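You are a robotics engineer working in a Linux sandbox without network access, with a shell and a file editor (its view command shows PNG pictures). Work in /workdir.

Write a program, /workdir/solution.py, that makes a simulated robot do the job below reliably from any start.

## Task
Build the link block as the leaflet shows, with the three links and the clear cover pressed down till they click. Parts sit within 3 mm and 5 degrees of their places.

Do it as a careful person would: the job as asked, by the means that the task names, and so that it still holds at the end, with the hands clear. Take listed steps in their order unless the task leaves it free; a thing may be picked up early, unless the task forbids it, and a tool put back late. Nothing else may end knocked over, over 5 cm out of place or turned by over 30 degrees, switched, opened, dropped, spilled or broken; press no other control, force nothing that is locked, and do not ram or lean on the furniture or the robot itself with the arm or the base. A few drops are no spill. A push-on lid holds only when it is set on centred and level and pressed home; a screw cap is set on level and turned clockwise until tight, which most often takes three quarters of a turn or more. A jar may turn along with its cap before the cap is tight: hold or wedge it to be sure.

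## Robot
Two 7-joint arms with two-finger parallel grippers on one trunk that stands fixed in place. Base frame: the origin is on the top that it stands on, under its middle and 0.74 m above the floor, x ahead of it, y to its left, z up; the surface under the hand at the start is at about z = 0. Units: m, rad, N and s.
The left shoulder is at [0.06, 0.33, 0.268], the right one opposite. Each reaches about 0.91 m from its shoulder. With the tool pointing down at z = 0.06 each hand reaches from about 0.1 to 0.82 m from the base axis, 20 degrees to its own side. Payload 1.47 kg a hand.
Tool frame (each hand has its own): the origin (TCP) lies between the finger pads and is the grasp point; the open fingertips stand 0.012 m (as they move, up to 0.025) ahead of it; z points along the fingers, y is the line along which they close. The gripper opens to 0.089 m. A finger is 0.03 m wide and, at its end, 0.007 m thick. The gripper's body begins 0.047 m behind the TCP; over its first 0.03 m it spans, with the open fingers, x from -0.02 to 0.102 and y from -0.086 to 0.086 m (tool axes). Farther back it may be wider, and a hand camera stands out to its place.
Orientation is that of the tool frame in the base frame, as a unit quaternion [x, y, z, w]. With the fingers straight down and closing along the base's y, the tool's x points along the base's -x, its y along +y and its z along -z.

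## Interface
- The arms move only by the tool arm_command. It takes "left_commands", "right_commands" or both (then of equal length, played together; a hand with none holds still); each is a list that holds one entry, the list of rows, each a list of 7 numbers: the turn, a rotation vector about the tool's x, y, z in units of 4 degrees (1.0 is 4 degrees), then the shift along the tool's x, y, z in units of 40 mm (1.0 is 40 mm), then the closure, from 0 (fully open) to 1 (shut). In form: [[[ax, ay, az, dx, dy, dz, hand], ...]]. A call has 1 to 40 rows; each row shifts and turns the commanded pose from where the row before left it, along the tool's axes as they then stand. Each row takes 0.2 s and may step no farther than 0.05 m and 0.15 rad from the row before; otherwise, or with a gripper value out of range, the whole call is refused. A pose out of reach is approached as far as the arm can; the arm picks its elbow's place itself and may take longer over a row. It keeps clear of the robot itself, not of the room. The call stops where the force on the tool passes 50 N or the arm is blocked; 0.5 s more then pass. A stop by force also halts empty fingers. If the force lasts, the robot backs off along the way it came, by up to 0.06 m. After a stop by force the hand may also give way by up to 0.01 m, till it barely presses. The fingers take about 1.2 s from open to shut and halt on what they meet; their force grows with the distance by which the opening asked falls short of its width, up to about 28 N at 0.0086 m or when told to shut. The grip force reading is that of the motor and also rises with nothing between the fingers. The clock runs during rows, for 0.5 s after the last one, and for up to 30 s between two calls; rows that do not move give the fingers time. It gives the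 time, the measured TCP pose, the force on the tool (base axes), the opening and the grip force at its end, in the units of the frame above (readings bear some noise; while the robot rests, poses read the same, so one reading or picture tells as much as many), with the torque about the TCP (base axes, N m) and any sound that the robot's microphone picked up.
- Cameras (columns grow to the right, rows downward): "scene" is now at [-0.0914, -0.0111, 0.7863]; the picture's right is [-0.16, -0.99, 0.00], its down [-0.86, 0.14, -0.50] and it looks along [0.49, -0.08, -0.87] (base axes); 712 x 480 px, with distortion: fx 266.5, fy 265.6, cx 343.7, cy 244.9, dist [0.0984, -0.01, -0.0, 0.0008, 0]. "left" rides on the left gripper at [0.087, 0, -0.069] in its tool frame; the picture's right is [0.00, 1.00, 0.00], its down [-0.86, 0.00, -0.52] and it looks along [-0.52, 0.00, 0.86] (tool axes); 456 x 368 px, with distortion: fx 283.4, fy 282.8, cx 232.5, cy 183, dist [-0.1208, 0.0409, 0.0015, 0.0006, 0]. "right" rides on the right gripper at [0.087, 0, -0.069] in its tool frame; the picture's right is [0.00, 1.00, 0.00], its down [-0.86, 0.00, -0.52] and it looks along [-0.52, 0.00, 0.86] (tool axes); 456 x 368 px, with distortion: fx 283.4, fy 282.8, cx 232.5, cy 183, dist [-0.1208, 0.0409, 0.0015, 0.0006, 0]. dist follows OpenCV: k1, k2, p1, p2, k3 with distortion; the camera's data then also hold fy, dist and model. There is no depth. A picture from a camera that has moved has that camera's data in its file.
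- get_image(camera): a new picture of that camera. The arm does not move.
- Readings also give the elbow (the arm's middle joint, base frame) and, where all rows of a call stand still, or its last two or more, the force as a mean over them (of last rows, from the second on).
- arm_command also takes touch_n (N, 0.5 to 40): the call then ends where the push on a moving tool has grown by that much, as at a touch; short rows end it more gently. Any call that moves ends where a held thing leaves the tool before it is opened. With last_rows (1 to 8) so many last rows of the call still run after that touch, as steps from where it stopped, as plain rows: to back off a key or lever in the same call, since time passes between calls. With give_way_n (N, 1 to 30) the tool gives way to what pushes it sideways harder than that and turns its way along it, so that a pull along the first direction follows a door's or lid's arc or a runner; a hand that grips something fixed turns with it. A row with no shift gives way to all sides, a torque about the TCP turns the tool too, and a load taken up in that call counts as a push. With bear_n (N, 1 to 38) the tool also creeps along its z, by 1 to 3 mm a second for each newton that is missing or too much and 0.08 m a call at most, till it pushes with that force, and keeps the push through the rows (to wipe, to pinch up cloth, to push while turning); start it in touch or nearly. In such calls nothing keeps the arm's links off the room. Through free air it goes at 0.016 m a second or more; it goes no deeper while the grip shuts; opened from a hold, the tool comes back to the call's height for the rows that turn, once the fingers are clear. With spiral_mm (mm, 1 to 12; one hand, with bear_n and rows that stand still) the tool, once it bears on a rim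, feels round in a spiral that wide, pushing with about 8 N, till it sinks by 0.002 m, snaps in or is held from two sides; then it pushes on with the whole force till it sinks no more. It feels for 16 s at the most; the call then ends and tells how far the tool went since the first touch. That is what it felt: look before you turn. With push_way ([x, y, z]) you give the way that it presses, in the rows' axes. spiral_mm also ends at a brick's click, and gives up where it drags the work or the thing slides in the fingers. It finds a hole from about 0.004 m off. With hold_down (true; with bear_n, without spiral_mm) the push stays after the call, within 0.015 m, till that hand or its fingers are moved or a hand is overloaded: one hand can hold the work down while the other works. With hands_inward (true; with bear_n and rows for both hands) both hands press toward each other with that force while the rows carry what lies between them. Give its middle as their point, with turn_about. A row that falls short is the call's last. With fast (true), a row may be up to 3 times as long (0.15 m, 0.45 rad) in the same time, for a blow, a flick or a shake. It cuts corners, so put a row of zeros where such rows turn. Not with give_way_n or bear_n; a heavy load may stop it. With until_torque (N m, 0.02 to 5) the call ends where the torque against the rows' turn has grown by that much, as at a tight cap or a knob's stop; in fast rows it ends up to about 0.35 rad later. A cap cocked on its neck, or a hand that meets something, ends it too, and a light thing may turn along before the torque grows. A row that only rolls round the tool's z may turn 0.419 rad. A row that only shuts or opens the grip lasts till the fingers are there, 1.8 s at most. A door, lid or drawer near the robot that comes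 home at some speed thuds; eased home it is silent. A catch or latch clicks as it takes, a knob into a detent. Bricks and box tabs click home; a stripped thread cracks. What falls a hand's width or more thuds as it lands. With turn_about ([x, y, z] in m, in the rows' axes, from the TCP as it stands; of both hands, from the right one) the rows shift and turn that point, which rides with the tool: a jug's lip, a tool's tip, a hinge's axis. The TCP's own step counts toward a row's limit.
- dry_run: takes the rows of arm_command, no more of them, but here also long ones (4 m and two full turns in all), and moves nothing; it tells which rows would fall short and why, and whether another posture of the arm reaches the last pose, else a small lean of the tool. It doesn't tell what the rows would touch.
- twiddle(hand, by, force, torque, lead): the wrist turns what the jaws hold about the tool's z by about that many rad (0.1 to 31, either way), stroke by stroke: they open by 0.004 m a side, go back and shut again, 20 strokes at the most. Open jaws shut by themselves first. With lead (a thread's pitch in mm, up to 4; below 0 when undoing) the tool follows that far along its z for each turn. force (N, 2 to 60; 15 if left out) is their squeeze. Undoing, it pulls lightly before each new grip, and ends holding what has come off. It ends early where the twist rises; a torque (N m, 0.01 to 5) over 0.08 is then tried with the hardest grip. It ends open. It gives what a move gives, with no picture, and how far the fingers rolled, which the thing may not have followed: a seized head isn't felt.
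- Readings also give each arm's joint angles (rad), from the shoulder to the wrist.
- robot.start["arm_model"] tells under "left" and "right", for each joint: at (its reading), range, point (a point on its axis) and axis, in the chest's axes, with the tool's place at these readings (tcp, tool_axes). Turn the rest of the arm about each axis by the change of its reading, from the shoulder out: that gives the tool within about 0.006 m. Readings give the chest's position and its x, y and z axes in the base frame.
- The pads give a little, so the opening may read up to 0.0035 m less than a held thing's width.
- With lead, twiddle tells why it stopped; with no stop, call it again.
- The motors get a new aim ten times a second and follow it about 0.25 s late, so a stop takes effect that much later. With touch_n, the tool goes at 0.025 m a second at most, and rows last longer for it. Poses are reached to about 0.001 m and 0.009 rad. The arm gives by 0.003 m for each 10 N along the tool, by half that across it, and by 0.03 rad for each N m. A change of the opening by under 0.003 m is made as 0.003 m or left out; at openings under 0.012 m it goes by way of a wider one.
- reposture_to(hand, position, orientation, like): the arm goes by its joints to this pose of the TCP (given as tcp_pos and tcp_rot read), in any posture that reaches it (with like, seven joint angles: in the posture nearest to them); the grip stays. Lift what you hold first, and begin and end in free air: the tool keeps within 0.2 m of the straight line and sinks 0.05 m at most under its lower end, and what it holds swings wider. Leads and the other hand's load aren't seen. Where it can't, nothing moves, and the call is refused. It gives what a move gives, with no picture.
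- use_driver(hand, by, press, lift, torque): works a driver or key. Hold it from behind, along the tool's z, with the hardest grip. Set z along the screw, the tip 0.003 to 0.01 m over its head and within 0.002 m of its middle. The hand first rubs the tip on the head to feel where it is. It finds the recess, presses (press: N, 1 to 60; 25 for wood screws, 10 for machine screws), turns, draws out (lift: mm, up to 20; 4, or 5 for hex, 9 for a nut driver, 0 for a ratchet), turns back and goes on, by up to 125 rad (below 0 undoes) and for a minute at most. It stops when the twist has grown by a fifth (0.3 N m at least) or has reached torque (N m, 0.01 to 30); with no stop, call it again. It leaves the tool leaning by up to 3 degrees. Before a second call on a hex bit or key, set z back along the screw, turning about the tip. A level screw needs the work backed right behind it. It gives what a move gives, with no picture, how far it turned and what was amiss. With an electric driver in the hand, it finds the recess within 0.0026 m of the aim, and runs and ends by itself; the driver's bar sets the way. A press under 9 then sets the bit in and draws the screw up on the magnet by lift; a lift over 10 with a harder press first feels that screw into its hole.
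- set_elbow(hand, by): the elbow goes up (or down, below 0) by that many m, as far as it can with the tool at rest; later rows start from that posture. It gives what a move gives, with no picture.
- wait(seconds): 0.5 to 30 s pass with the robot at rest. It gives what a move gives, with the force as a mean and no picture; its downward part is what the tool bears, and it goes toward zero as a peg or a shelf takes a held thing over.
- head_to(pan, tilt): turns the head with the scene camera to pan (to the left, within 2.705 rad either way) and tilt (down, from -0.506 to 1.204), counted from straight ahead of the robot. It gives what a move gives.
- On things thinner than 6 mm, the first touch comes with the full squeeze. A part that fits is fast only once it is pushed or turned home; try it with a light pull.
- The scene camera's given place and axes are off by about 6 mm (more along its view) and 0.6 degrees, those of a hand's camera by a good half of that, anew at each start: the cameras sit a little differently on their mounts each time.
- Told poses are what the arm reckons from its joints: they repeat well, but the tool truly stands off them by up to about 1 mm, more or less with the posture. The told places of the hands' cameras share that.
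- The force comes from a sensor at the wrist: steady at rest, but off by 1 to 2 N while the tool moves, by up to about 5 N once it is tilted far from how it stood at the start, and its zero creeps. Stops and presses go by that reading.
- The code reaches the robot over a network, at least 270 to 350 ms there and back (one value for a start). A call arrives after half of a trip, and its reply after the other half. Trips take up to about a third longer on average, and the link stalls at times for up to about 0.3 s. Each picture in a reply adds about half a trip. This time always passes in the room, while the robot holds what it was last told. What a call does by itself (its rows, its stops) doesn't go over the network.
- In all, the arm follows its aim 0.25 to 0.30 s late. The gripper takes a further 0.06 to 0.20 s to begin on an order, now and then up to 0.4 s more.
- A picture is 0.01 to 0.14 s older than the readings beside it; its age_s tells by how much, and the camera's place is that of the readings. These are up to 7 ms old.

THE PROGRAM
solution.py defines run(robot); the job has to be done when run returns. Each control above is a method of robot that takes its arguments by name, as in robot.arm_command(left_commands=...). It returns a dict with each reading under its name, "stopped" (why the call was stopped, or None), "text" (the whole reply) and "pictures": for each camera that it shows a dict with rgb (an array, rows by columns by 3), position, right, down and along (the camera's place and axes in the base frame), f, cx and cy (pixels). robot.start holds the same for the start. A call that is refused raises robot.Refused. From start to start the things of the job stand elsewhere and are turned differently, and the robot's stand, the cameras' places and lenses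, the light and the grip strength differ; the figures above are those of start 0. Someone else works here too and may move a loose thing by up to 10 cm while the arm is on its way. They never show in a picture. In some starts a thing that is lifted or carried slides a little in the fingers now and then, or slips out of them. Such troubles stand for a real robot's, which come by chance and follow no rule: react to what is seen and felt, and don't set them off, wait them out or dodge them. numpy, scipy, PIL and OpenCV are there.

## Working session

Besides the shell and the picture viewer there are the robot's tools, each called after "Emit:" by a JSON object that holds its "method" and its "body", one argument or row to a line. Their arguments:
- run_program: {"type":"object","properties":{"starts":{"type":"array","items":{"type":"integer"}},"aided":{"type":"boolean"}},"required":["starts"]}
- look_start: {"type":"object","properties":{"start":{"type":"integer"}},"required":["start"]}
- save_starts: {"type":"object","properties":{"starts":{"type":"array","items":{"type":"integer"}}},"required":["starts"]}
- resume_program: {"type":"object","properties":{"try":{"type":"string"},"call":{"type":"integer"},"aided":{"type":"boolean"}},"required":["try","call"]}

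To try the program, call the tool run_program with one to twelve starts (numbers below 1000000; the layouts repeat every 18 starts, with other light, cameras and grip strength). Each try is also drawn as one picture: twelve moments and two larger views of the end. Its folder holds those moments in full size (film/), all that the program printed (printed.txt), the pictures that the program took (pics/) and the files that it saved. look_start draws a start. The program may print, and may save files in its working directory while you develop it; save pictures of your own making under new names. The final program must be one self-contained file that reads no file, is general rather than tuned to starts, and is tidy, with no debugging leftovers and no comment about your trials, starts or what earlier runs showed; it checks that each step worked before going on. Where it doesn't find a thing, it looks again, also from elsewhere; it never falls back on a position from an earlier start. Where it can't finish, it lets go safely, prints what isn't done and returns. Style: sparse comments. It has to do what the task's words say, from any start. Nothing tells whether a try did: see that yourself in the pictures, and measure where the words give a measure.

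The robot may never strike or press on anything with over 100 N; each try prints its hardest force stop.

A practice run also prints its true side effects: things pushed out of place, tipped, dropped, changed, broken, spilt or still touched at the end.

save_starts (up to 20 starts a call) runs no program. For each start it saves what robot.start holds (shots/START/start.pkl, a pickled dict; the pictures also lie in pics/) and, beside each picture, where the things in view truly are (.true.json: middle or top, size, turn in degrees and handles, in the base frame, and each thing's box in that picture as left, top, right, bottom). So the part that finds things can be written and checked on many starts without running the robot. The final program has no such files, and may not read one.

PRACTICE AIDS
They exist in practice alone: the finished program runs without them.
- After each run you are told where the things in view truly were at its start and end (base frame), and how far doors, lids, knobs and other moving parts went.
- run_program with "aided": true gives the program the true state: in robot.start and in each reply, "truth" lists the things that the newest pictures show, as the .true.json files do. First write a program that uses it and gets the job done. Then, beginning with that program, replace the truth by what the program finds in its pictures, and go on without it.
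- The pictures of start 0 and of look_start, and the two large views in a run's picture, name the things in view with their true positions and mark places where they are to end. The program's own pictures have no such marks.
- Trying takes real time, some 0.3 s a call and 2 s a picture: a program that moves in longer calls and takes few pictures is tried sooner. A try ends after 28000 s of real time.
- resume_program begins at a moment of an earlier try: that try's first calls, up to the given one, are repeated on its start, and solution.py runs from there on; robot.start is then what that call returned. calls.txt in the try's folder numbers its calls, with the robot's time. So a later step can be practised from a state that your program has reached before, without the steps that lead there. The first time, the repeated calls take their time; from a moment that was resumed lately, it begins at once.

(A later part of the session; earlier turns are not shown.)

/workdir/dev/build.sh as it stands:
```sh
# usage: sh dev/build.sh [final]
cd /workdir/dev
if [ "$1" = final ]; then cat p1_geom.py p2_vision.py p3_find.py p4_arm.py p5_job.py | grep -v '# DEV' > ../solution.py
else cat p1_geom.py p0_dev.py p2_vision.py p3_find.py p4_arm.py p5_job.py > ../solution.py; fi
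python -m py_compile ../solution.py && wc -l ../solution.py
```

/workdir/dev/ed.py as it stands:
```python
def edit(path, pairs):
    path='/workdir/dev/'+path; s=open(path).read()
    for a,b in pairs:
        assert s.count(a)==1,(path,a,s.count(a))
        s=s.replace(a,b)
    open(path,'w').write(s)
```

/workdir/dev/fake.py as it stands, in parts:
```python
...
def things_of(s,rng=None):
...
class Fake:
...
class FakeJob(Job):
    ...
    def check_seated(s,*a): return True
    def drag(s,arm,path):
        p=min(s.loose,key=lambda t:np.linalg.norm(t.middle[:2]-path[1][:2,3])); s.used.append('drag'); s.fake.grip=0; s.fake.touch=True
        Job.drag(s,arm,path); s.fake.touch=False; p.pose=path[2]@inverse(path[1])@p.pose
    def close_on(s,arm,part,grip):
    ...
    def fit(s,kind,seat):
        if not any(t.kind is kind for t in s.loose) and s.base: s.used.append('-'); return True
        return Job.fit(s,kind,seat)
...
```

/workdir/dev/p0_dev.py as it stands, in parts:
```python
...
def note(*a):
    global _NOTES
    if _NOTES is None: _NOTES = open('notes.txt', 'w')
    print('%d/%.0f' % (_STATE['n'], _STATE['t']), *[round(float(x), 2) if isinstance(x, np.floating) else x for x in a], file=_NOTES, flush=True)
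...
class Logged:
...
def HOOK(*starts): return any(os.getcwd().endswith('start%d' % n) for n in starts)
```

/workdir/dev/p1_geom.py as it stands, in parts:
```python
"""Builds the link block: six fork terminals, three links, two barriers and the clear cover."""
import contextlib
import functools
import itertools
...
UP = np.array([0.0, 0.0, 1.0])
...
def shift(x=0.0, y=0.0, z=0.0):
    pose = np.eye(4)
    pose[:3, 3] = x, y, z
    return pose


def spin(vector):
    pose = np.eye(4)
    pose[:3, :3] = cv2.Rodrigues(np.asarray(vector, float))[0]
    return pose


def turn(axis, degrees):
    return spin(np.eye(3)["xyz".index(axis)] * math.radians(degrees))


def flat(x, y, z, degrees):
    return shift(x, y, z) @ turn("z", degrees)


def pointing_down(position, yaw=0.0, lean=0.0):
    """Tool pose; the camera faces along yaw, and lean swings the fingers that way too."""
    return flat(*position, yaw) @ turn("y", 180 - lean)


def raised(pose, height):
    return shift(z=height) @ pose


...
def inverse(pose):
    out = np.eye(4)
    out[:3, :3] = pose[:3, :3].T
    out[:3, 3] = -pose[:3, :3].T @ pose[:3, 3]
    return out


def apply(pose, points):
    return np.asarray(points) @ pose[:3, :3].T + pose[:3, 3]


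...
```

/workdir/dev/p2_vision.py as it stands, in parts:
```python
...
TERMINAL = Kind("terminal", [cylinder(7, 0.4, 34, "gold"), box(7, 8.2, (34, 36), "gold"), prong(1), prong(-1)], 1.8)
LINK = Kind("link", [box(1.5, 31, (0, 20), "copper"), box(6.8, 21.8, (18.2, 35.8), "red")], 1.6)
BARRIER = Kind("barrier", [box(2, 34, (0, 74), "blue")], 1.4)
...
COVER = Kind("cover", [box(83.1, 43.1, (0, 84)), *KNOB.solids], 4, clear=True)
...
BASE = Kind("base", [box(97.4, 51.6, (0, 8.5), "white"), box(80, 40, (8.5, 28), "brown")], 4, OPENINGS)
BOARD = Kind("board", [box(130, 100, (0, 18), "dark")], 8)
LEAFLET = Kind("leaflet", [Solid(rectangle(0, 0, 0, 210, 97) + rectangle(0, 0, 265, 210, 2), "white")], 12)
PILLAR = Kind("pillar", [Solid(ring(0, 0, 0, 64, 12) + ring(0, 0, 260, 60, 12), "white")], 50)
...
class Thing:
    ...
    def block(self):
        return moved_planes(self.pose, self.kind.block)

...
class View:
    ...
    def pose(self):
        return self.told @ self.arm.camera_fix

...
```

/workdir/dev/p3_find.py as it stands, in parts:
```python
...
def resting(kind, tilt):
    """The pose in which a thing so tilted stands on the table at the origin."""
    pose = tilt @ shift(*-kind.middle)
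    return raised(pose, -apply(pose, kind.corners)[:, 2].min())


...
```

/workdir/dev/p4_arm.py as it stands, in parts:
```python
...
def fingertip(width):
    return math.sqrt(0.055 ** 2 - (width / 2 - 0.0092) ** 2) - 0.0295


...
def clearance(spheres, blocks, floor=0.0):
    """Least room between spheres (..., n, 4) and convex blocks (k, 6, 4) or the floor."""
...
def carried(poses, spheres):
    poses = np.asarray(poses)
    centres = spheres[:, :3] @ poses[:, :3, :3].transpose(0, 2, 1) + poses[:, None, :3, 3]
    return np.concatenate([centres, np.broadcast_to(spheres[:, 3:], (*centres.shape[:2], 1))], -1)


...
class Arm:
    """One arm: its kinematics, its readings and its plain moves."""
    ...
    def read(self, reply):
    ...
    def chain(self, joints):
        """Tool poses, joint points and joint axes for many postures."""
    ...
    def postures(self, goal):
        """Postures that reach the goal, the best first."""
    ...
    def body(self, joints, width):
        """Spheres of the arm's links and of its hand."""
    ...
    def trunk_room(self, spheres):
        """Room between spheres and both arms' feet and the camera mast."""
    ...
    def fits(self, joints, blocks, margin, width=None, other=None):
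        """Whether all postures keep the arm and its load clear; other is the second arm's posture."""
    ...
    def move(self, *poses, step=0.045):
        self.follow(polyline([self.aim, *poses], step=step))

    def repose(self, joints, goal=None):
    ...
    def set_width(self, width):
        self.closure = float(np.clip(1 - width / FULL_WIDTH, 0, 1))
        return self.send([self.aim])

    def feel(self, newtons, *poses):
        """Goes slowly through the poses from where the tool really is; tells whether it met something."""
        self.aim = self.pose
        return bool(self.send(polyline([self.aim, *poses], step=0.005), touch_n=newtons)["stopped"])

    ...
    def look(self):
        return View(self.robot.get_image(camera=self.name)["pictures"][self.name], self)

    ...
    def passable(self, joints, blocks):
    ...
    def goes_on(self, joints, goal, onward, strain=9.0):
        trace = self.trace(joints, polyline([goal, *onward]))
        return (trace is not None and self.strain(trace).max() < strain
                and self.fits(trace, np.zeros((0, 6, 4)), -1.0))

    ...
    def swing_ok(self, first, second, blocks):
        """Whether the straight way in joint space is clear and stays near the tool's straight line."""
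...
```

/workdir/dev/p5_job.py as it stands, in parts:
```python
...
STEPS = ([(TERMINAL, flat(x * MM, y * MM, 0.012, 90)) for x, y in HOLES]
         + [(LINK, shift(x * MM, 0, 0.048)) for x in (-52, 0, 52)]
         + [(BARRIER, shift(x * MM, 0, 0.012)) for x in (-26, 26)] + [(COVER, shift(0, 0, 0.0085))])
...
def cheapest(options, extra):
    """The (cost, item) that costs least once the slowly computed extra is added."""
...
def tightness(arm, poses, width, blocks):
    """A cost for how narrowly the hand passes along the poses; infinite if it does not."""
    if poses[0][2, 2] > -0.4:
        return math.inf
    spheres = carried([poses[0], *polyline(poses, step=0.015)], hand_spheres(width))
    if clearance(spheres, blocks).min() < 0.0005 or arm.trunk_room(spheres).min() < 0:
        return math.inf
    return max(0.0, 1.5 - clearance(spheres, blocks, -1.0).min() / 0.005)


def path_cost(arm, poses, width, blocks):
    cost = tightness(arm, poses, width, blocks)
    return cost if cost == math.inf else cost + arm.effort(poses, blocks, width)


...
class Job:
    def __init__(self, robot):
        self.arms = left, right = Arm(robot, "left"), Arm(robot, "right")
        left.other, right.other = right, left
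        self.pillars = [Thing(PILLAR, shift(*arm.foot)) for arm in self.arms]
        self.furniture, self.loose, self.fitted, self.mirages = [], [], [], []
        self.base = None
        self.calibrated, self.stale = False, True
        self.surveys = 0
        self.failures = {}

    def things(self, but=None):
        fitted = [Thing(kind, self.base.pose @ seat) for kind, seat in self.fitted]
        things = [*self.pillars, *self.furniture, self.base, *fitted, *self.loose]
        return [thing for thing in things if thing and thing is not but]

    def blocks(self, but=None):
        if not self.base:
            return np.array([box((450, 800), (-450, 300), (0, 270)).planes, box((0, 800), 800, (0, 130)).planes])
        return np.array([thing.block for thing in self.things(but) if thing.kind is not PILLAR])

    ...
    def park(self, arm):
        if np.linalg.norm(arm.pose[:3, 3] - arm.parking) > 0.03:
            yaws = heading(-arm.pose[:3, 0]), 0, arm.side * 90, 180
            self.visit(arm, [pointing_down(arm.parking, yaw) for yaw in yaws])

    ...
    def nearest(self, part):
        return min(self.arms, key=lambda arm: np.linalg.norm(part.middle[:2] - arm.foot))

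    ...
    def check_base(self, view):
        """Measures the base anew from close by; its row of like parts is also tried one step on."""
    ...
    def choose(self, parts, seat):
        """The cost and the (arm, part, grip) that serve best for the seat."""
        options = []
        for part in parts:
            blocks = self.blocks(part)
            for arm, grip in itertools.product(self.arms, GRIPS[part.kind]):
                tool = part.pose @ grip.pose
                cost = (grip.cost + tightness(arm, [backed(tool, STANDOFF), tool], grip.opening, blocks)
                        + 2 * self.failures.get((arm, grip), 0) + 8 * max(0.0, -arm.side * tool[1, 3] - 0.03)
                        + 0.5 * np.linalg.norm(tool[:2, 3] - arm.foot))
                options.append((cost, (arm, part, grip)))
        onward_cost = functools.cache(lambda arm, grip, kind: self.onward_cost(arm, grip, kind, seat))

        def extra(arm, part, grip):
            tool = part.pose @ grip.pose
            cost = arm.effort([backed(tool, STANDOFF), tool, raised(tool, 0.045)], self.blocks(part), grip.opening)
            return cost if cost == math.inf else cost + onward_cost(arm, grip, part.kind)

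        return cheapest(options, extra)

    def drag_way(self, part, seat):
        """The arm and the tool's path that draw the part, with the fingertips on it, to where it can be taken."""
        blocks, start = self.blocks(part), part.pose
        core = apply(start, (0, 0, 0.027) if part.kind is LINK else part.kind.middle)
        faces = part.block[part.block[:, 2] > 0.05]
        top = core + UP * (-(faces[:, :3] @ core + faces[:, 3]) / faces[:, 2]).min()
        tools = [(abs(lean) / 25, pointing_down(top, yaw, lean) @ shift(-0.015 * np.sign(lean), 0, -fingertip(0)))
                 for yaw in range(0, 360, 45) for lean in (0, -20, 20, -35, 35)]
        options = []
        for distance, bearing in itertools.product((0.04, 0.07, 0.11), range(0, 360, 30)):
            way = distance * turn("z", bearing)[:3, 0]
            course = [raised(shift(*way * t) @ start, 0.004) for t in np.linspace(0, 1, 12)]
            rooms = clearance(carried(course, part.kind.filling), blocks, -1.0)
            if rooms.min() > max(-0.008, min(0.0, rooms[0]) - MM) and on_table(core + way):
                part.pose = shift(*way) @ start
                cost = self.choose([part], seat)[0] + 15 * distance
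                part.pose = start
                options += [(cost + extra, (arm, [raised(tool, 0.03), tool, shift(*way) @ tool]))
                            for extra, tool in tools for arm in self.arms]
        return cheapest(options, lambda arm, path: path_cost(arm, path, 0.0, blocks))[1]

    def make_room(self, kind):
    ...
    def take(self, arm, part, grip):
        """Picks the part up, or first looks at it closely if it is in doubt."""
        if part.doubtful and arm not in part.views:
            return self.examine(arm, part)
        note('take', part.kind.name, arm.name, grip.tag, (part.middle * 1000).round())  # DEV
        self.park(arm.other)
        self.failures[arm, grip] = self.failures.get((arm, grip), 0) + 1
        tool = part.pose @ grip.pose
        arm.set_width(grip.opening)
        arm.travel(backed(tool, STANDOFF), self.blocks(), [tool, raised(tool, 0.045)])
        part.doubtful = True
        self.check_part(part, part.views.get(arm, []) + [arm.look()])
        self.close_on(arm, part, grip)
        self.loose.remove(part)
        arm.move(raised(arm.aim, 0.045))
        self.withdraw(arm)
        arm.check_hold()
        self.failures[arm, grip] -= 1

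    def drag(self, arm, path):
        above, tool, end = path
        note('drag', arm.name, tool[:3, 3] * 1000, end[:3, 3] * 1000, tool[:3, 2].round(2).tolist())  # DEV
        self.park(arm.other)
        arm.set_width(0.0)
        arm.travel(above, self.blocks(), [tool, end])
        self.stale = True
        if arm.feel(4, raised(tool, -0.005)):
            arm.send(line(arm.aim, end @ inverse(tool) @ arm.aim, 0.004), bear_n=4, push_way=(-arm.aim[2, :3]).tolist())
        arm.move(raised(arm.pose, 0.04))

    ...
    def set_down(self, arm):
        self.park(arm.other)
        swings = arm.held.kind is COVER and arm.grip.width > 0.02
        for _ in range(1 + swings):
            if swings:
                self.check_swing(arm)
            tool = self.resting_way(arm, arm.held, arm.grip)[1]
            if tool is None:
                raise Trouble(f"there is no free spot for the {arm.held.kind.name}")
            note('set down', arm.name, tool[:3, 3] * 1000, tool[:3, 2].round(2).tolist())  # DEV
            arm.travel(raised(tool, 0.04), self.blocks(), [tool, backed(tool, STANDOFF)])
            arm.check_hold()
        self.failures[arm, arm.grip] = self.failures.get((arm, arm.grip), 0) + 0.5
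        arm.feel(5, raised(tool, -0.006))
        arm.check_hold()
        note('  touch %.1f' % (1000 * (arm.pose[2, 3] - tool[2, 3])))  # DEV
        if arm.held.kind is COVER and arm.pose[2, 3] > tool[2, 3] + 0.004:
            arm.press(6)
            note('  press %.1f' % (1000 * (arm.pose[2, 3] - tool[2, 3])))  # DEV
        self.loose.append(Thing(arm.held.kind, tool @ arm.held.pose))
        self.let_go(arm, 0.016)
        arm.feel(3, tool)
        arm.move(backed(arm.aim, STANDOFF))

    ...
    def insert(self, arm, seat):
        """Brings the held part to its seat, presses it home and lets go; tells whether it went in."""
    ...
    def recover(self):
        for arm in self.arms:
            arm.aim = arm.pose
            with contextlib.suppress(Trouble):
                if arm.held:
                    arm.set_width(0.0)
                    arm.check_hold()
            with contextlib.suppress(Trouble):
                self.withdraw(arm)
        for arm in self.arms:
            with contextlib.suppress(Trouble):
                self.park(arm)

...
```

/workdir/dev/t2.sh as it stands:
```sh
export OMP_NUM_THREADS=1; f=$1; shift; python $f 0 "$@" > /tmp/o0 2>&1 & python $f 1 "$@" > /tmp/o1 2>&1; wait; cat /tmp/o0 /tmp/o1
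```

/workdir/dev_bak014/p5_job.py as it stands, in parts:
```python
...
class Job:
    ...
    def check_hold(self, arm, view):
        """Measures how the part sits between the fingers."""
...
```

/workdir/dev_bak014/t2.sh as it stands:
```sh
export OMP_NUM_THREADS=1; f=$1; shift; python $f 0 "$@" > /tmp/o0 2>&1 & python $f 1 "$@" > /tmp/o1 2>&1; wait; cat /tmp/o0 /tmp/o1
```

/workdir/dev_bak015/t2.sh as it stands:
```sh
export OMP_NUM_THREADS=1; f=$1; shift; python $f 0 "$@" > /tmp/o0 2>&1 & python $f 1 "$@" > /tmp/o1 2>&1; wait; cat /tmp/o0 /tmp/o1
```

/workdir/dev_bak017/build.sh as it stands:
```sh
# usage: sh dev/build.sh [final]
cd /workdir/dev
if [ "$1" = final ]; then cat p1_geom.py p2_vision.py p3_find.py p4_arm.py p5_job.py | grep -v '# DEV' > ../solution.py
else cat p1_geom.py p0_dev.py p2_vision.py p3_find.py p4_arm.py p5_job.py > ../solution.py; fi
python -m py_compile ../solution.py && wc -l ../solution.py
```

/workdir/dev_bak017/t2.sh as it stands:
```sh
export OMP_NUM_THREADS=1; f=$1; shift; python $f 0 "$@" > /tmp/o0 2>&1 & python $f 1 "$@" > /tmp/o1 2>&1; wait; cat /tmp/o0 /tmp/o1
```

```bash
cd /workdir && cat > dev/mc.py <<'EOF'
exec(open('/workdir/dev/fake.py').read().rsplit('if __name__',1)[0])
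def print(*a,**k):
    if 'file' in k or k.get('flush'): builtins.print(*a,**k)
TILTS={TERMINAL:[('y',90),('y',90),('x',90),('x',180)],LINK:[('y',90),('y',90),('y',90),('x',180),('x',90)],BARRIER:[('y',90)],COVER:[('x',90),('x',90),('x',0),('y',90),('x',146),('y',164)]}
def scene(seed,kinds):
    rng=np.random.default_rng(seed); n=int(rng.integers(18)); k=int(rng.choice(kinds)); kind=STEPS[k][0]
    f=Fake(n); j=FakeJob(Logged(f)); j.fake=f; j.T=T=things_of(n); j.used=[]; j.stale=False
    j.base=[t for t in T if t.kind is BASE][0]; j.furniture=[t for t in T if t.kind in(BOARD,LEAFLET)]
    later={s[0] for s in STEPS[k+1:]}; j.loose=[t for t in T if t.kind in later]; j.fitted=STEPS[:k]
    for t in j.loose: t.doubtful=False
    homes=[t.middle for t in T if t.kind is kind]
    while True:
        h=homes[rng.integers(len(homes))]; u=max(0,rng.uniform(-1,1)); c=h+(j.base.middle-h)*u+rng.normal(0,0.04,3)
        tilt=TILTS[kind][rng.integers(len(TILTS[kind]))]; yaw=rng.uniform(0,360); z=0
        for b in j.furniture:
            if b.kind is BOARD and (abs(apply(inverse(b.pose),c)[:2])<BOARD.high[:2]).all(): z=0.018
        p=flat(c[0],c[1],z,yaw)@resting(kind,turn(*tilt)); sp=carried([raised(p,0.0025)],kind.filling)
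        if clearance(sp,j.blocks(),-1)[0]>0 and j.arms[0].trunk_room(sp)[0]>-0.012 and c[0]>0.07: break
    j.loose.append(Thing(kind,p,False))
    return j,k,f'{seed} L{n} {kind.name} {tilt} at {(c[:2]*1000).round().tolist()} z{z} yaw {yaw:.0f} room {1000*clearance(sp,j.blocks(j.loose[-1])[[i for i,t in enumerate([t for t in j.things(j.loose[-1]) if t.kind is not PILLAR]) if not (z and t.kind is BOARD)]],-1)[0]:.0f} foot {1000*j.arms[0].trunk_room(sp)[0]:.0f}'
if __name__=='__main__':
    for seed in list(eval(sys.argv[2]))[int(sys.argv[1])::2]:
        _NOTES=open(f'notes_mc{sys.argv[1]}.txt','w')
        j,k,d=scene(seed,eval(sys.argv[3])); t=time.time()
        for a in j.arms: a.move(raised(a.aim,0.05)); j.park(a)
        j.make_room0=j.make_room
        def mr(kind,j=j):
            j.used.append('room')
            if j.used.count('room')>2: raise KeyboardInterrupt
            return j.make_room0(kind)
        j.make_room=mr
        try: ok=j.fit(*STEPS[k])
        except KeyboardInterrupt: ok=False
        print('OK  ' if ok else 'FAIL',d,'cpu %.0f'%(time.time()-t),' '.join(j.used)[:100],j.fake.bad[:1] or '',flush=True)
EOF
timeout 570 sh dev/t2.sh dev/mc.py "range(120)" "[5,8,10]" > tmp/mc.txt; cat /tmp/o0 /tmp/o1 > tmp/mc.txt; cut -c1-4 tmp/mc.txt | sort | uniq -c; grep -E "FAIL|drag|room .*room|Error" tmp/mc.txt | cut -c1-200
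```

```text
      2 FAIL
    118 OK  
OK   14 L2 barrier ('y', 90) at [136.0, -184.0] z0 yaw 274 room 14 foot 36 cpu 2 drag bR:S68- bL:T4- 
OK   32 L15 terminal ('x', 90) at [452.0, 31.0] z0 yaw 348 room 18 foot 393 cpu 2 drag tL:S14+ tR:T16- 
OK   36 L6 terminal ('y', 90) at [233.0, 150.0] z0 yaw 193 room 5 foot 152 cpu 2 drag tL:S14+ tR:T16+ 
OK   56 L6 barrier ('y', 90) at [204.0, -307.0] z0.018 yaw 145 room 33 foot 16 cpu 5 drag bR:S68- bL:T4- 
OK   64 L9 barrier ('y', 90) at [309.0, -304.0] z0.018 yaw 355 room 32 foot 130 cpu 3 drag bR:S68+ bL:T4- 
OK   66 L16 barrier ('y', 90) at [148.0, -398.0] z0.018 yaw 158 room 44 foot -9 cpu 3 drag bR:S68-/15 bL:T4+ 
OK   80 L16 barrier ('y', 90) at [142.0, -392.0] z0.018 yaw 230 room 47 foot -10 cpu 6 drag bR:S68+/15 bL:T4- bL:T4+ bL:T4-/15 
FAIL 84 L11 barrier ('y', 90) at [200.0, -374.0] z0.018 yaw 138 room 2 foot 21 cpu 12 drag drag drag drag drag drag drag drag drag drag 
OK   88 L9 terminal ('x', 90) at [347.0, 82.0] z0 yaw 62 room 6 foot 274 cpu 1 drag tL:S14- tR:T16- 
OK   100 L13 barrier ('y', 90) at [258.0, -462.0] z0.018 yaw 236 room 9 foot 125 cpu 12 drag bR:S68+ bL:T4- 
OK   104 L12 barrier ('y', 90) at [255.0, -329.0] z0.018 yaw 265 room 27 foot 81 cpu 4 drag bR:S68-/30 bL:T4+ 
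OK   9 L7 barrier ('y', 90) at [361.0, -123.0] z0 yaw 254 room 10 foot 236 cpu 4 room cL:T27+/-45 bR:S68- bL:T4- 
OK   13 L16 barrier ('y', 90) at [169.0, -412.0] z0.018 yaw 293 room 22 foot 9 cpu 3 drag bR:S68+/30 bL:T4+ 
OK   15 L16 barrier ('y', 90) at [153.0, -419.0] z0.018 yaw 259 room 45 foot 2 cpu 4 drag bR:S68+/30 bL:T4+ 
OK   17 L13 barrier ('y', 90) at [261.0, -463.0] z0.018 yaw 163 room 6 foot 119 cpu 4 drag bR:S68- bL:T4- 
OK   31 L9 barrier ('y', 90) at [324.0, -306.0] z0.018 yaw 354 room 30 foot 145 cpu 3 drag bR:S68+ bL:T4- 
FAIL 35 L1 link ('y', 90) at [328.0, -200.0] z0 yaw 252 room 4 foot 185 cpu 2 lR:S44+/15 lL:T14- lL:T14+ lL:T14+/-15 lL:T14-/15 
OK   53 L13 terminal ('x', 90) at [355.0, 68.0] z0.018 yaw 295 room 7 foot 288 cpu 2 drag tL:T14+/-30o12 
OK   79 L1 barrier ('y', 90) at [261.0, -386.0] z0.018 yaw 40 room 10 foot 81 cpu 6 drag bR:S68+/15 bL:T4- 
OK   95 L8 link ('x', 90) at [375.0, 316.0] z0 yaw 58 room 19 foot 217 cpu 1 drag lL:T14+/-30 
OK   109 L9 link ('x', 90) at [318.0, 178.0] z0.018 yaw 55 room 61 foot 202 cpu 2 drag lL:T14+/-30 
```

```bash
cd /workdir && sh dev/t2.sh dev/mc.py "[84,35]" "[5,8,10]" | cut -c1-200; head -8 tmp/fake/notes_mc0.txt | cut -c1-200; head -24 tmp/fake/notes_mc1.txt | cut -c1-200; grep -E "OK.*( lL:T.* l.:T| bL:T.* b.:T| t.:T.* t.:T|lR:T.* l.:T|bR:T.* b.:T)" tmp/mc.txt | cut -c1-200
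```

```text
FAIL 84 L11 barrier ('y', 90) at [200.0, -374.0] z0.018 yaw 138 room 2 foot 21 cpu 13 drag drag drag drag drag drag drag drag drag drag 
FAIL 35 L1 link ('y', 90) at [328.0, -200.0] z0 yaw 252 room 4 foot 185 cpu 3 lR:S44+/15 lL:T14- lL:T14+ lL:T14+/-15 lL:T14-/15 
8/23   examined barrier 3 2 ('(0.0 0.0 0.0|0.0 0.0 0.0)', [200.0, -374.0, 20.0], [-1.0, 0.0, 0.0])
8/23 drag right [ 199.8 -376.3   50.9] [ 199.8 -486.3   50.9] [0.0, 0.57, -0.82]
9/24 TROUBLE the right hand finds no clear way
10/26 drag right [ 199.8 -376.3   50.9] [ 199.8 -486.3   50.9] [0.0, 0.57, -0.82]
11/28 TROUBLE the right hand finds no clear way
11/28 drag right [ 199.8 -376.3   50.9] [ 199.8 -486.3   50.9] [0.0, 0.57, -0.82]
12/29 TROUBLE the right hand finds no clear way
12/29 drag right [ 199.8 -376.3   50.9] [ 199.8 -486.3   50.9] [0.0, 0.57, -0.82]
4/16 take link right S44+/15 [ 328. -200.    7.]
9/28   grip w 44.0 (0.0 0.0 -0.0|-0.0 0.0 0.0) [0 0 0]
11/30 meeting cost 1.32 grip T14- [360.   0. 140.] [0.0, 0.61, -0.79]
14/42   offered (0.0 0.0 0.0|0.0 0.0 0.0) 1
17/47   grip w 14.0 (0.0 0.0 0.0|-0.0 0.0 -0.0) [0 0 0]
20/53 TROUBLE the left hand finds no clear way
22/58 TROUBLE the left hand finds no clear way
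23/59 TROUBLE the left hand finds no clear way
24/60 set down left [440.  200.   45.5] [0.0, -0.0, -1.0]
26/66   touch -6.0
32/80   examined link 3 2 ('(0.0 0.0 0.0|0.0 0.0 0.0)', [440.0, 200.0, 18.0], [0.0, -0.0, 1.0])
32/80 take link left T14+ [440. 200.  18.]
37/89   grip w 14.0 (0.0 0.0 0.0|-0.0 0.0 -0.0) [0 0 0]
38/90 TROUBLE the left hand finds no clear way
40/94 TROUBLE the left hand finds no clear way
41/95 TROUBLE the left hand finds no clear way
42/96 set down left [440.  200.   45.5] [0.0, 0.0, -1.0]
44/102   touch -6.0
50/120   examined link 3 2 ('(0.0 0.0 0.0|0.0 0.0 0.0)', [440.0, 200.0, 18.0], [0.0, 0.0, 1.0])
50/120 take link left T14+/-15 [440. 200.  18.]
55/129   grip w 14.0 (-0.0 0.0 0.0|-0.0 -0.0 -0.0) [0 0 0]
56/130 TROUBLE the left hand finds no clear way
58/135 TROUBLE the left hand finds no clear way
59/136 TROUBLE the left hand finds no clear way
OK   80 L16 barrier ('y', 90) at [142.0, -392.0] z0.018 yaw 230 room 47 foot -10 cpu 6 drag bR:S68+/15 bL:T4- bL:T4+ bL:T4-/15 
```

```bash
cd /workdir && cat > dev/t_mc.py <<'EOF'
exec(open('/workdir/dev/mc.py').read().rsplit('if __name__',1)[0])
print=builtins.print
tr=Arm.travel
def travel(s,goal,blocks,onward=()):
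    try: return tr(s,goal,blocks,onward)
    except NoWay:
        P=s.postures(goal); print(s.name,'NoWay goal',goal[:3,3]*1000,goal[:3,2].round(2).tolist(),len(P),'other at',s.other.pose[:3,3]*1000,'from',s.pose[:3,3]*1000,s.joints.round(1).tolist())
        for q in P[:4]:
            links,hand=s.body(q,s.width); ld=carried(s.chain(q)[0]@s.held.pose,s.held.kind.filling) if s.held else hand
            print('  ',q.round(1).tolist(),'goes_on',s.goes_on(q,goal,onward),'passable',s.passable(q,blocks),'links %.0f hand %.0f load %.0f trunk %.0f'%tuple(1000*x.min() for x in (clearance(links,blocks),clearance(hand,blocks),clearance(ld,blocks),s.trunk_room(hand))),'alone',s.fits(q,blocks,0.008))
        if onward: raise SystemExit
        raise
Arm.travel=travel
j,k,d=scene(int(sys.argv[1]),eval(sys.argv[2])); print(d)
for a in j.arms: a.move(raised(a.aim,0.05)); j.park(a)
j.fit(*STEPS[k])
EOF
python dev/t_mc.py 84 [5,8,10]; python dev/t_mc.py 35 [5,8,10];  python dev/t_mc.py 80 [5,8,10]
```

```text
84 L11 barrier ('y', 90) at [200.0, -374.0] z0.018 yaw 138 room 2 foot 21
right NoWay goal [ 179.8 -374.4  160. ] [0.0, 0.0, -1.0] 17 other at [300. 570. 320.] from [ 300. -570.  320.] [-0.7, -0.5, -0.1, 2.2, -0.0, 1.4, 2.4]
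   [-0.8, -1.6, 0.4, 3.1, 0.4, 1.7, 2.4] goes_on False passable False links 71 hand 42 load 42 trunk -44 alone False
   [0.3, -1.7, -0.5, 3.1, -0.5, 1.8, -2.9] goes_on False passable False links 110 hand 42 load 42 trunk -44 alone False
   [-0.9, -1.7, 0.5, 3.1, 0.5, 1.7, 2.2] goes_on False passable False links 54 hand 42 load 42 trunk -44 alone False
   [-0.9, -1.7, 0.5, 3.1, 0.5, 1.7, 2.2] goes_on False passable False links 53 hand 42 load 42 trunk -44 alone False
right NoWay goal [ 179.8 -374.4  210. ] [0.0, 0.0, -1.0] 19 other at [300. 570. 320.] from [ 300. -570.  320.] [-0.7, -0.5, -0.1, 2.2, -0.0, 1.4, 2.4]
   [-0.6, -1.5, 0.1, 2.9, 0.1, 1.7, 2.6] goes_on False passable False links 96 hand 92 load 92 trunk -44 alone False
   [-0.7, -1.5, 0.2, 2.9, 0.2, 1.7, 2.5] goes_on False passable False links 82 hand 92 load 92 trunk -44 alone False
   [-0.9, -1.5, 0.3, 2.9, 0.3, 1.7, 2.3] goes_on False passable False links 67 hand 92 load 92 trunk -44 alone False
   [-1.0, -1.6, 0.4, 2.9, 0.4, 1.8, 2.2] goes_on False passable False links 67 hand 92 load 92 trunk -44 alone False
right NoWay goal [ 199.8 -364.4  160. ] [0.0, 0.0, -1.0] 20 other at [300. 570. 320.] from [ 237.  -392.6  160. ] [-0.5, -1.1, 0.1, 3.0, 0.1, 1.2, 2.7]
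   [-0.3, -1.4, 0.0, 3.1, 0.0, 1.5, 1.3] goes_on False passable False links 127 hand 42 load 42 trunk -14 alone False
   [-0.3, -1.4, 0.0, 3.1, 0.0, 1.5, 1.3] goes_on False passable False links 124 hand 42 load 42 trunk -14 alone False
   [-0.2, -1.4, -0.1, 3.1, -0.1, 1.5, 1.4] goes_on False passable False links 134 hand 42 load 42 trunk -14 alone False
   [-0.1, -1.4, -0.2, 3.1, -0.2, 1.5, 1.5] goes_on False passable False links 141 hand 42 load 42 trunk -14 alone False
right NoWay goal [ 199.8 -364.4  210. ] [0.0, 0.0, -1.0] 20 other at [300. 570. 320.] from [ 237.  -392.6  160. ] [-0.5, -1.1, 0.1, 3.0, 0.1, 1.2, 2.7]
   [-0.3, -1.4, 0.0, 2.9, 0.0, 1.6, 1.3] goes_on False passable False links 123 hand 92 load 92 trunk -14 alone False
   [-0.2, -1.4, -0.1, 2.9, -0.1, 1.6, 1.4] goes_on False passable False links 131 hand 92 load 92 trunk -14 alone False
   [-0.3, -1.4, 0.0, 2.9, 0.0, 1.6, 1.3] goes_on False passable False links 122 hand 92 load 92 trunk -14 alone False
   [-0.0, -1.4, -0.1, 2.9, -0.1, 1.6, 1.5] goes_on False passable False links 138 hand 92 load 92 trunk -14 alone False
right NoWay goal [ 199.8 -376.3   80.9] [0.0, 0.57, -0.82] 20 other at [300. 570. 320.] from [ 219.8 -374.4  160. ] [-0.2, -1.2, -0.0, 3.1, -0.0, 1.3, -0.2]
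   [-0.9, -0.5, 0.0, 3.0, 0.4, 1.2, 0.4] goes_on True passable False links 77 hand 5 load 5 trunk 29 alone False
   [-0.9, -0.5, -0.0, 3.0, 0.4, 1.2, 0.4] goes_on True passable False links 77 hand 5 load 5 trunk 29 alone False
   [-0.9, -0.5, 0.1, 3.0, 0.4, 1.2, 0.4] goes_on True passable False links 77 hand 5 load 5 trunk 29 alone False
   [-1.0, -0.5, 0.1, 3.0, 0.5, 1.2, 0.4] goes_on True passable False links 77 hand 5 load 5 trunk 29 alone False
35 L1 link ('y', 90) at [328.0, -200.0] z0 yaw 252 room 4 foot 185
left NoWay goal [ 204.6 -189.1  152.3] [0.0, -0.0, -1.0] 20 other at [ 300. -570.  320.] from [360.   21.6 131.9] [0.8, -0.1, -0.1, 2.6, 1.2, 0.5, -0.3]
   [1.2, 0.3, 0.1, 1.9, -0.0, 1.0, 0.5] goes_on True passable False links 182 hand 43 load 36 trunk 62 alone True
   [1.2, 0.3, 0.1, 1.9, -0.0, 1.0, 0.5] goes_on True passable False links 182 hand 43 load 36 trunk 62 alone True
   [1.2, 0.3, 0.1, 1.9, -0.0, 1.0, 0.5] goes_on True passable False links 182 hand 43 load 36 trunk 62 alone True
   [0.9, 0.3, 0.5, 1.9, -0.2, 1.0, 0.6] goes_on True passable False links 182 hand 43 load 36 trunk 62 alone True
80 L16 barrier ('y', 90) at [142.0, -392.0] z0.018 yaw 230 room 47 foot -10
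right NoWay goal [ 122.  -392.1  160. ] [0.0, 0.0, -1.0] 0 other at [300. 570. 320.] from [ 300. -570.  320.] [-0.7, -0.5, -0.1, 2.2, -0.0, 1.4, 2.4]
right NoWay goal [ 122.  -392.1  210. ] [0.0, 0.0, -1.0] 19 other at [300. 570. 320.] from [ 300. -570.  320.] [-0.7, -0.5, -0.1, 2.2, -0.0, 1.4, 2.4]
   [-0.7, -1.7, -0.0, 3.0, -0.0, 1.8, 2.4] goes_on False passable False links 59 hand 101 load 101 trunk -36 alone False
   [-0.5, -1.7, -0.1, 3.0, -0.1, 1.9, 2.6] goes_on False passable False links 82 hand 101 load 101 trunk -36 alone False
   [-1.0, -1.7, 0.1, 3.0, 0.1, 1.9, 2.2] goes_on False passable False links 54 hand 101 load 101 trunk -36 alone False
   [-1.0, -1.7, 0.1, 3.0, 0.1, 1.9, 2.2] goes_on False passable False links 53 hand 101 load 101 trunk -36 alone False
right NoWay goal [ 142.  -382.1  160. ] [0.0, 0.0, -1.0] 0 other at [300. 570. 320.] from [ 169.8 -428.4  160. ] [-0.6, -1.4, -0.1, 3.1, -0.1, 1.4, 2.5]
right NoWay goal [ 142.  -382.1  210. ] [0.0, 0.0, -1.0] 20 other at [300. 570. 320.] from [ 169.8 -428.4  160. ] [-0.6, -1.4, -0.1, 3.1, -0.1, 1.4, 2.5]
   [-0.6, -1.6, -0.0, 3.0, -0.0, 1.8, 1.0] goes_on False passable False links 79 hand 92 load 92 trunk -37 alone False
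   [-0.6, -1.6, 0.0, 3.0, 0.0, 1.8, 1.0] goes_on False passable False links 76 hand 92 load 92 trunk -37 alone False
   [-0.5, -1.6, -0.0, 3.0, -0.0, 1.8, 1.1] goes_on False passable False links 87 hand 92 load 92 trunk -37 alone False
   [-0.4, -1.6, -0.1, 3.0, -0.1, 1.8, 1.2] goes_on False passable False links 98 hand 92 load 92 trunk -37 alone False
right NoWay goal [ 162.  -392.1  160. ] [-0.0, 0.0, -1.0] 1 other at [300. 570. 320.] from [ 189.8 -418.4  160. ] [-0.6, -1.3, -0.0, 3.1, -0.0, 1.4, 1.0]
   [-0.1, -1.7, -0.4, 3.1, -0.4, 1.7, -0.1] goes_on False passable False links 107 hand 61 load 61 trunk -11 alone False
right NoWay goal [ 162.  -392.1  210. ] [-0.0, 0.0, -1.0] 20 other at [300. 570. 320.] from [ 189.8 -418.4  160. ] [-0.6, -1.3, -0.0, 3.1, -0.0, 1.4, 1.0]
   [-0.5, -1.5, -0.0, 3.0, -0.0, 1.7, -0.5] goes_on False passable False links 82 hand 92 load 92 trunk -11 alone False
   [-0.5, -1.5, -0.0, 3.0, -0.0, 1.7, -0.5] goes_on False passable False links 84 hand 92 load 92 trunk -11 alone False
   [-0.5, -1.5, -0.1, 3.0, -0.1, 1.7, -0.5] goes_on False passable False links 87 hand 92 load 92 trunk -11 alone False
   [-0.4, -1.5, -0.1, 3.0, -0.1, 1.7, -0.5] goes_on False passable False links 88 hand 92 load 92 trunk -11 alone False
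left NoWay goal [ 157.9 -114.7  198. ] [0.0, -0.0, -1.0] 17 other at [ 300. -570.  320.] from [360.   52.9 173. ] [0.7, -0.3, -0.1, 2.6, 0.9, 0.6, -0.2]
   [1.3, -0.0, 0.0, 2.1, 0.0, 1.0, 0.0] goes_on True passable False links 228 hand 87 load 23 trunk 79 alone True
   [1.3, -0.0, 0.0, 2.1, 0.0, 1.0, 0.0] goes_on True passable False links 228 hand 87 load 23 trunk 79 alone True
   [1.3, -0.0, 0.1, 2.1, 0.0, 1.0, 0.0] goes_on True passable False links 228 hand 87 load 23 trunk 79 alone True
   [1.3, -0.0, 0.1, 2.1, 0.0, 1.0, 0.0] goes_on True passable False links 228 hand 87 load 23 trunk 79 alone True
```

```bash
cd /workdir && cat > /tmp/e.py <<'EOF'
import sys; sys.path.insert(0,'/workdir/dev')
from ed import edit
edit('p5_job.py',[
('''    if clearance(spheres, blocks).min() < 0.0005 or arm.trunk_room(spheres).min() < 0:
''','''    rooms = clearance(spheres, blocks)
    if rooms[0] < 0.0085 or rooms.min() < 0.0005 or arm.trunk_room(spheres).min() < 0:
'''),
('''        tools = [(abs(lean) / 25, pointing_down(top, yaw, lean) @ shift(-0.015 * np.sign(lean), 0, -fingertip(0)))
                 for yaw in range(0, 360, 45) for lean in (0, -20, 20, -35, 35)]
''','''        tools = [(abs(lean) / 25 + 2 * self.tries[arm, yaw], arm, yaw,
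                  pointing_down(top, yaw, lean) @ shift(-0.015 * np.sign(lean), 0, -fingertip(0)))
                 for arm in self.arms for yaw in range(0, 360, 45) for lean in (0, -20, 20, -35, 35)]
'''),
('''                cost = self.choose([part], seat)[0] + 15 * distance
''','''                cost = self.choose([part], seat)[0] + 15 * distance + 0.5 * self.tries[bearing]
'''),
('''                options += [(cost + extra, (arm, [raised(tool, 0.03), tool, shift(*way) @ tool]))
                            for extra, tool in tools for arm in self.arms]
        return cheapest(options, lambda arm, path: path_cost(arm, path, 0.0, blocks))[1]
''','''                options += [(cost + extra, (arm, [raised(tool, 0.045), tool, shift(*way) @ tool], yaw, bearing))
                            for extra, arm, yaw, tool in tools]
        return cheapest(options, lambda arm, path, *_: path_cost(arm, path, 0.0, blocks))[1]
'''),
('''    def drag(self, arm, path):
        above, tool, end = path
''','''    def drag(self, arm, path, yaw, bearing):
        above, tool, end = path
        self.tries.update([(arm, yaw), bearing])
'''),
("        self.failures = {}\n","        self.tries = collections.Counter()\n"),
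("2 * self.failures.get((arm, grip), 0)","2 * self.tries[arm, grip]"),
("        self.failures[arm, grip] = self.failures.get((arm, grip), 0) + 1\n","        self.tries[arm, grip] += 1\n"),
("        self.failures[arm, grip] -= 1\n","        self.tries[arm, grip] -= 1\n"),
("        self.failures[arm, arm.grip] = self.failures.get((arm, arm.grip), 0) + 0.5\n","        self.tries[arm, arm.grip] += 0.5\n"),
('''            with contextlib.suppress(Trouble):
                self.park(arm)

    def fit(''','''            with contextlib.suppress(Trouble):
                self.park(arm)
                posture = np.append(arm.parked[:6], arm.joints[6])
                if not arm.held and abs(posture - arm.joints).max() > 0.1 and arm.swing_ok(arm.joints, posture, self.blocks()):
                    arm.repose(posture)

    def fit('''),
])
edit('p1_geom.py',[("import contextlib\n","import collections\nimport contextlib\n")])
edit('fake.py',[("def drag(s,arm,path):","def drag(s,arm,path,*a):"),("Job.drag(s,arm,path)","Job.drag(s,arm,path,*a)")])
EOF
python /tmp/e.py; sh dev/build.sh; sh dev/t2.sh dev/mc.py "[84,35,80]" "[5,8,10]" | cut -c1-200;  timeout 500 sh dev/t2.sh dev/mc.py "range(200,500)" "[5,5,8,10,11]" > tmp/mc.txt; cat /tmp/o0 /tmp/o1 > tmp/mc.txt; cut -c1-4 tmp/mc.txt | sort | uniq -c; grep -E "FAIL|drag.*drag|room .*room|Error" tmp/mc.txt | cut -c1-200
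```

```text
1850 ../solution.py
OK   84 L11 barrier ('y', 90) at [200.0, -374.0] z0.018 yaw 138 room 2 foot 21 cpu 2 drag bR:S68- bL:T4- 
OK   80 L16 barrier ('y', 90) at [142.0, -392.0] z0.018 yaw 230 room 47 foot -10 cpu 7 drag bR:S68+/15 bL:T4- 
OK   35 L1 link ('y', 90) at [328.0, -200.0] z0 yaw 252 room 4 foot 185 cpu 3 lR:S44+/15 lL:T14- 
      1 FAIL
    299 OK  
FAIL 389 L3 terminal ('x', 90) at [142.0, 338.0] z0 yaw 5 room 28 foot -3 cpu 8 room lL:S62+/-30 room room 
OK   435 L11 barrier ('y', 90) at [172.0, -343.0] z0.018 yaw 263 room 24 foot -1 cpu 12 room cR:T27+/-45 drag bR:S68+ bL:T4- 
```

```bash
cd /workdir && cat > /tmp/e.py <<'EOF'
import sys; sys.path.insert(0,'/workdir/dev')
from ed import edit
edit('p5_job.py',[
('''        faces = part.block[part.block[:, 2] > 0.05]
        top = core + UP * (-(faces[:, :3] @ core + faces[:, 3]) / faces[:, 2]).min()
        tools = [(abs(lean) / 25 + 2 * self.tries[arm, yaw], arm, yaw,
                  pointing_down(top, yaw, lean) @ shift(-0.015 * np.sign(lean), 0, -fingertip(0)))
                 for arm in self.arms for yaw in range(0, 360, 45) for lean in (0, -20, 20, -35, 35)]
''','''        outer = max(apply(start, part.kind.corners), key=lambda point: math.dist(point[:2], self.nearest(part).foot))
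        faces, tools = part.block[part.block[:, 2] > 0.05], []
        for arm, share, yaw, lean in itertools.product(self.arms, (0, 0.7), range(0, 360, 45), (0, -20, 20, -35, 35)):
            spot = core + share * (outer - core)
            top = spot + UP * (-(faces[:, :3] @ spot + faces[:, 3]) / faces[:, 2]).min()
            tool = pointing_down(top, yaw, lean) @ shift(-0.015 * np.sign(lean), 0, -fingertip(0))
            tools.append((abs(lean) / 25 + 5 * share + 2 * self.tries[arm, yaw], arm, yaw, tool))
'''),
("if arm.feel(4, raised(tool, -0.005)):","if arm.feel(4, raised(tool, -0.008)):"),
('''        arm.check_hold()
        self.check_base(arm.look())
        if kind in (LINK''','''        if DROP(kind, seat): arm.move(raised(shift(*DROP.rng.normal(0, 0.012, 2)) @ arm.aim, 0.01) @ spin(DROP.rng.normal(0, 0.2, 3))); arm.set_width(0.05); arm.width = 0; note('DROPPED')  # DEV
        arm.check_hold()
        self.check_base(arm.look())
        if kind in (LINK'''),
])
open('/workdir/dev/p0_dev.py','a').write('''
def DROP(kind, seat, done=set()):
    if not HOOK(*range(900, 1000)): return False
    if not hasattr(DROP, 'rng'):
        DROP.rng = np.random.default_rng(int(os.getcwd().split('start')[-1])); DROP.at = {int(DROP.rng.integers(1, 6)), 6, 8, int(DROP.rng.integers(9, 11)), 11}
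    i = next(i for i, (k, s) in enumerate(STEPS) if k is kind and np.allclose(s[:3, 3], seat[:3, 3]))
    if i in DROP.at: DROP.at.remove(i); return True
''')
EOF
python /tmp/e.py; sh dev/build.sh; sh dev/t2.sh dev/mc.py "[389,435]" "[5,5,8,10,11]" | cut -c1-200
```

```text
1860 ../solution.py
FAIL 389 L3 terminal ('x', 90) at [142.0, 338.0] z0 yaw 5 room 28 foot -3 cpu 10 room lL:S62+/-30 room room 
OK   435 L11 barrier ('y', 90) at [172.0, -343.0] z0.018 yaw 263 room 24 foot -1 cpu 5 drag bR:S68-/30 bL:T4- 
```

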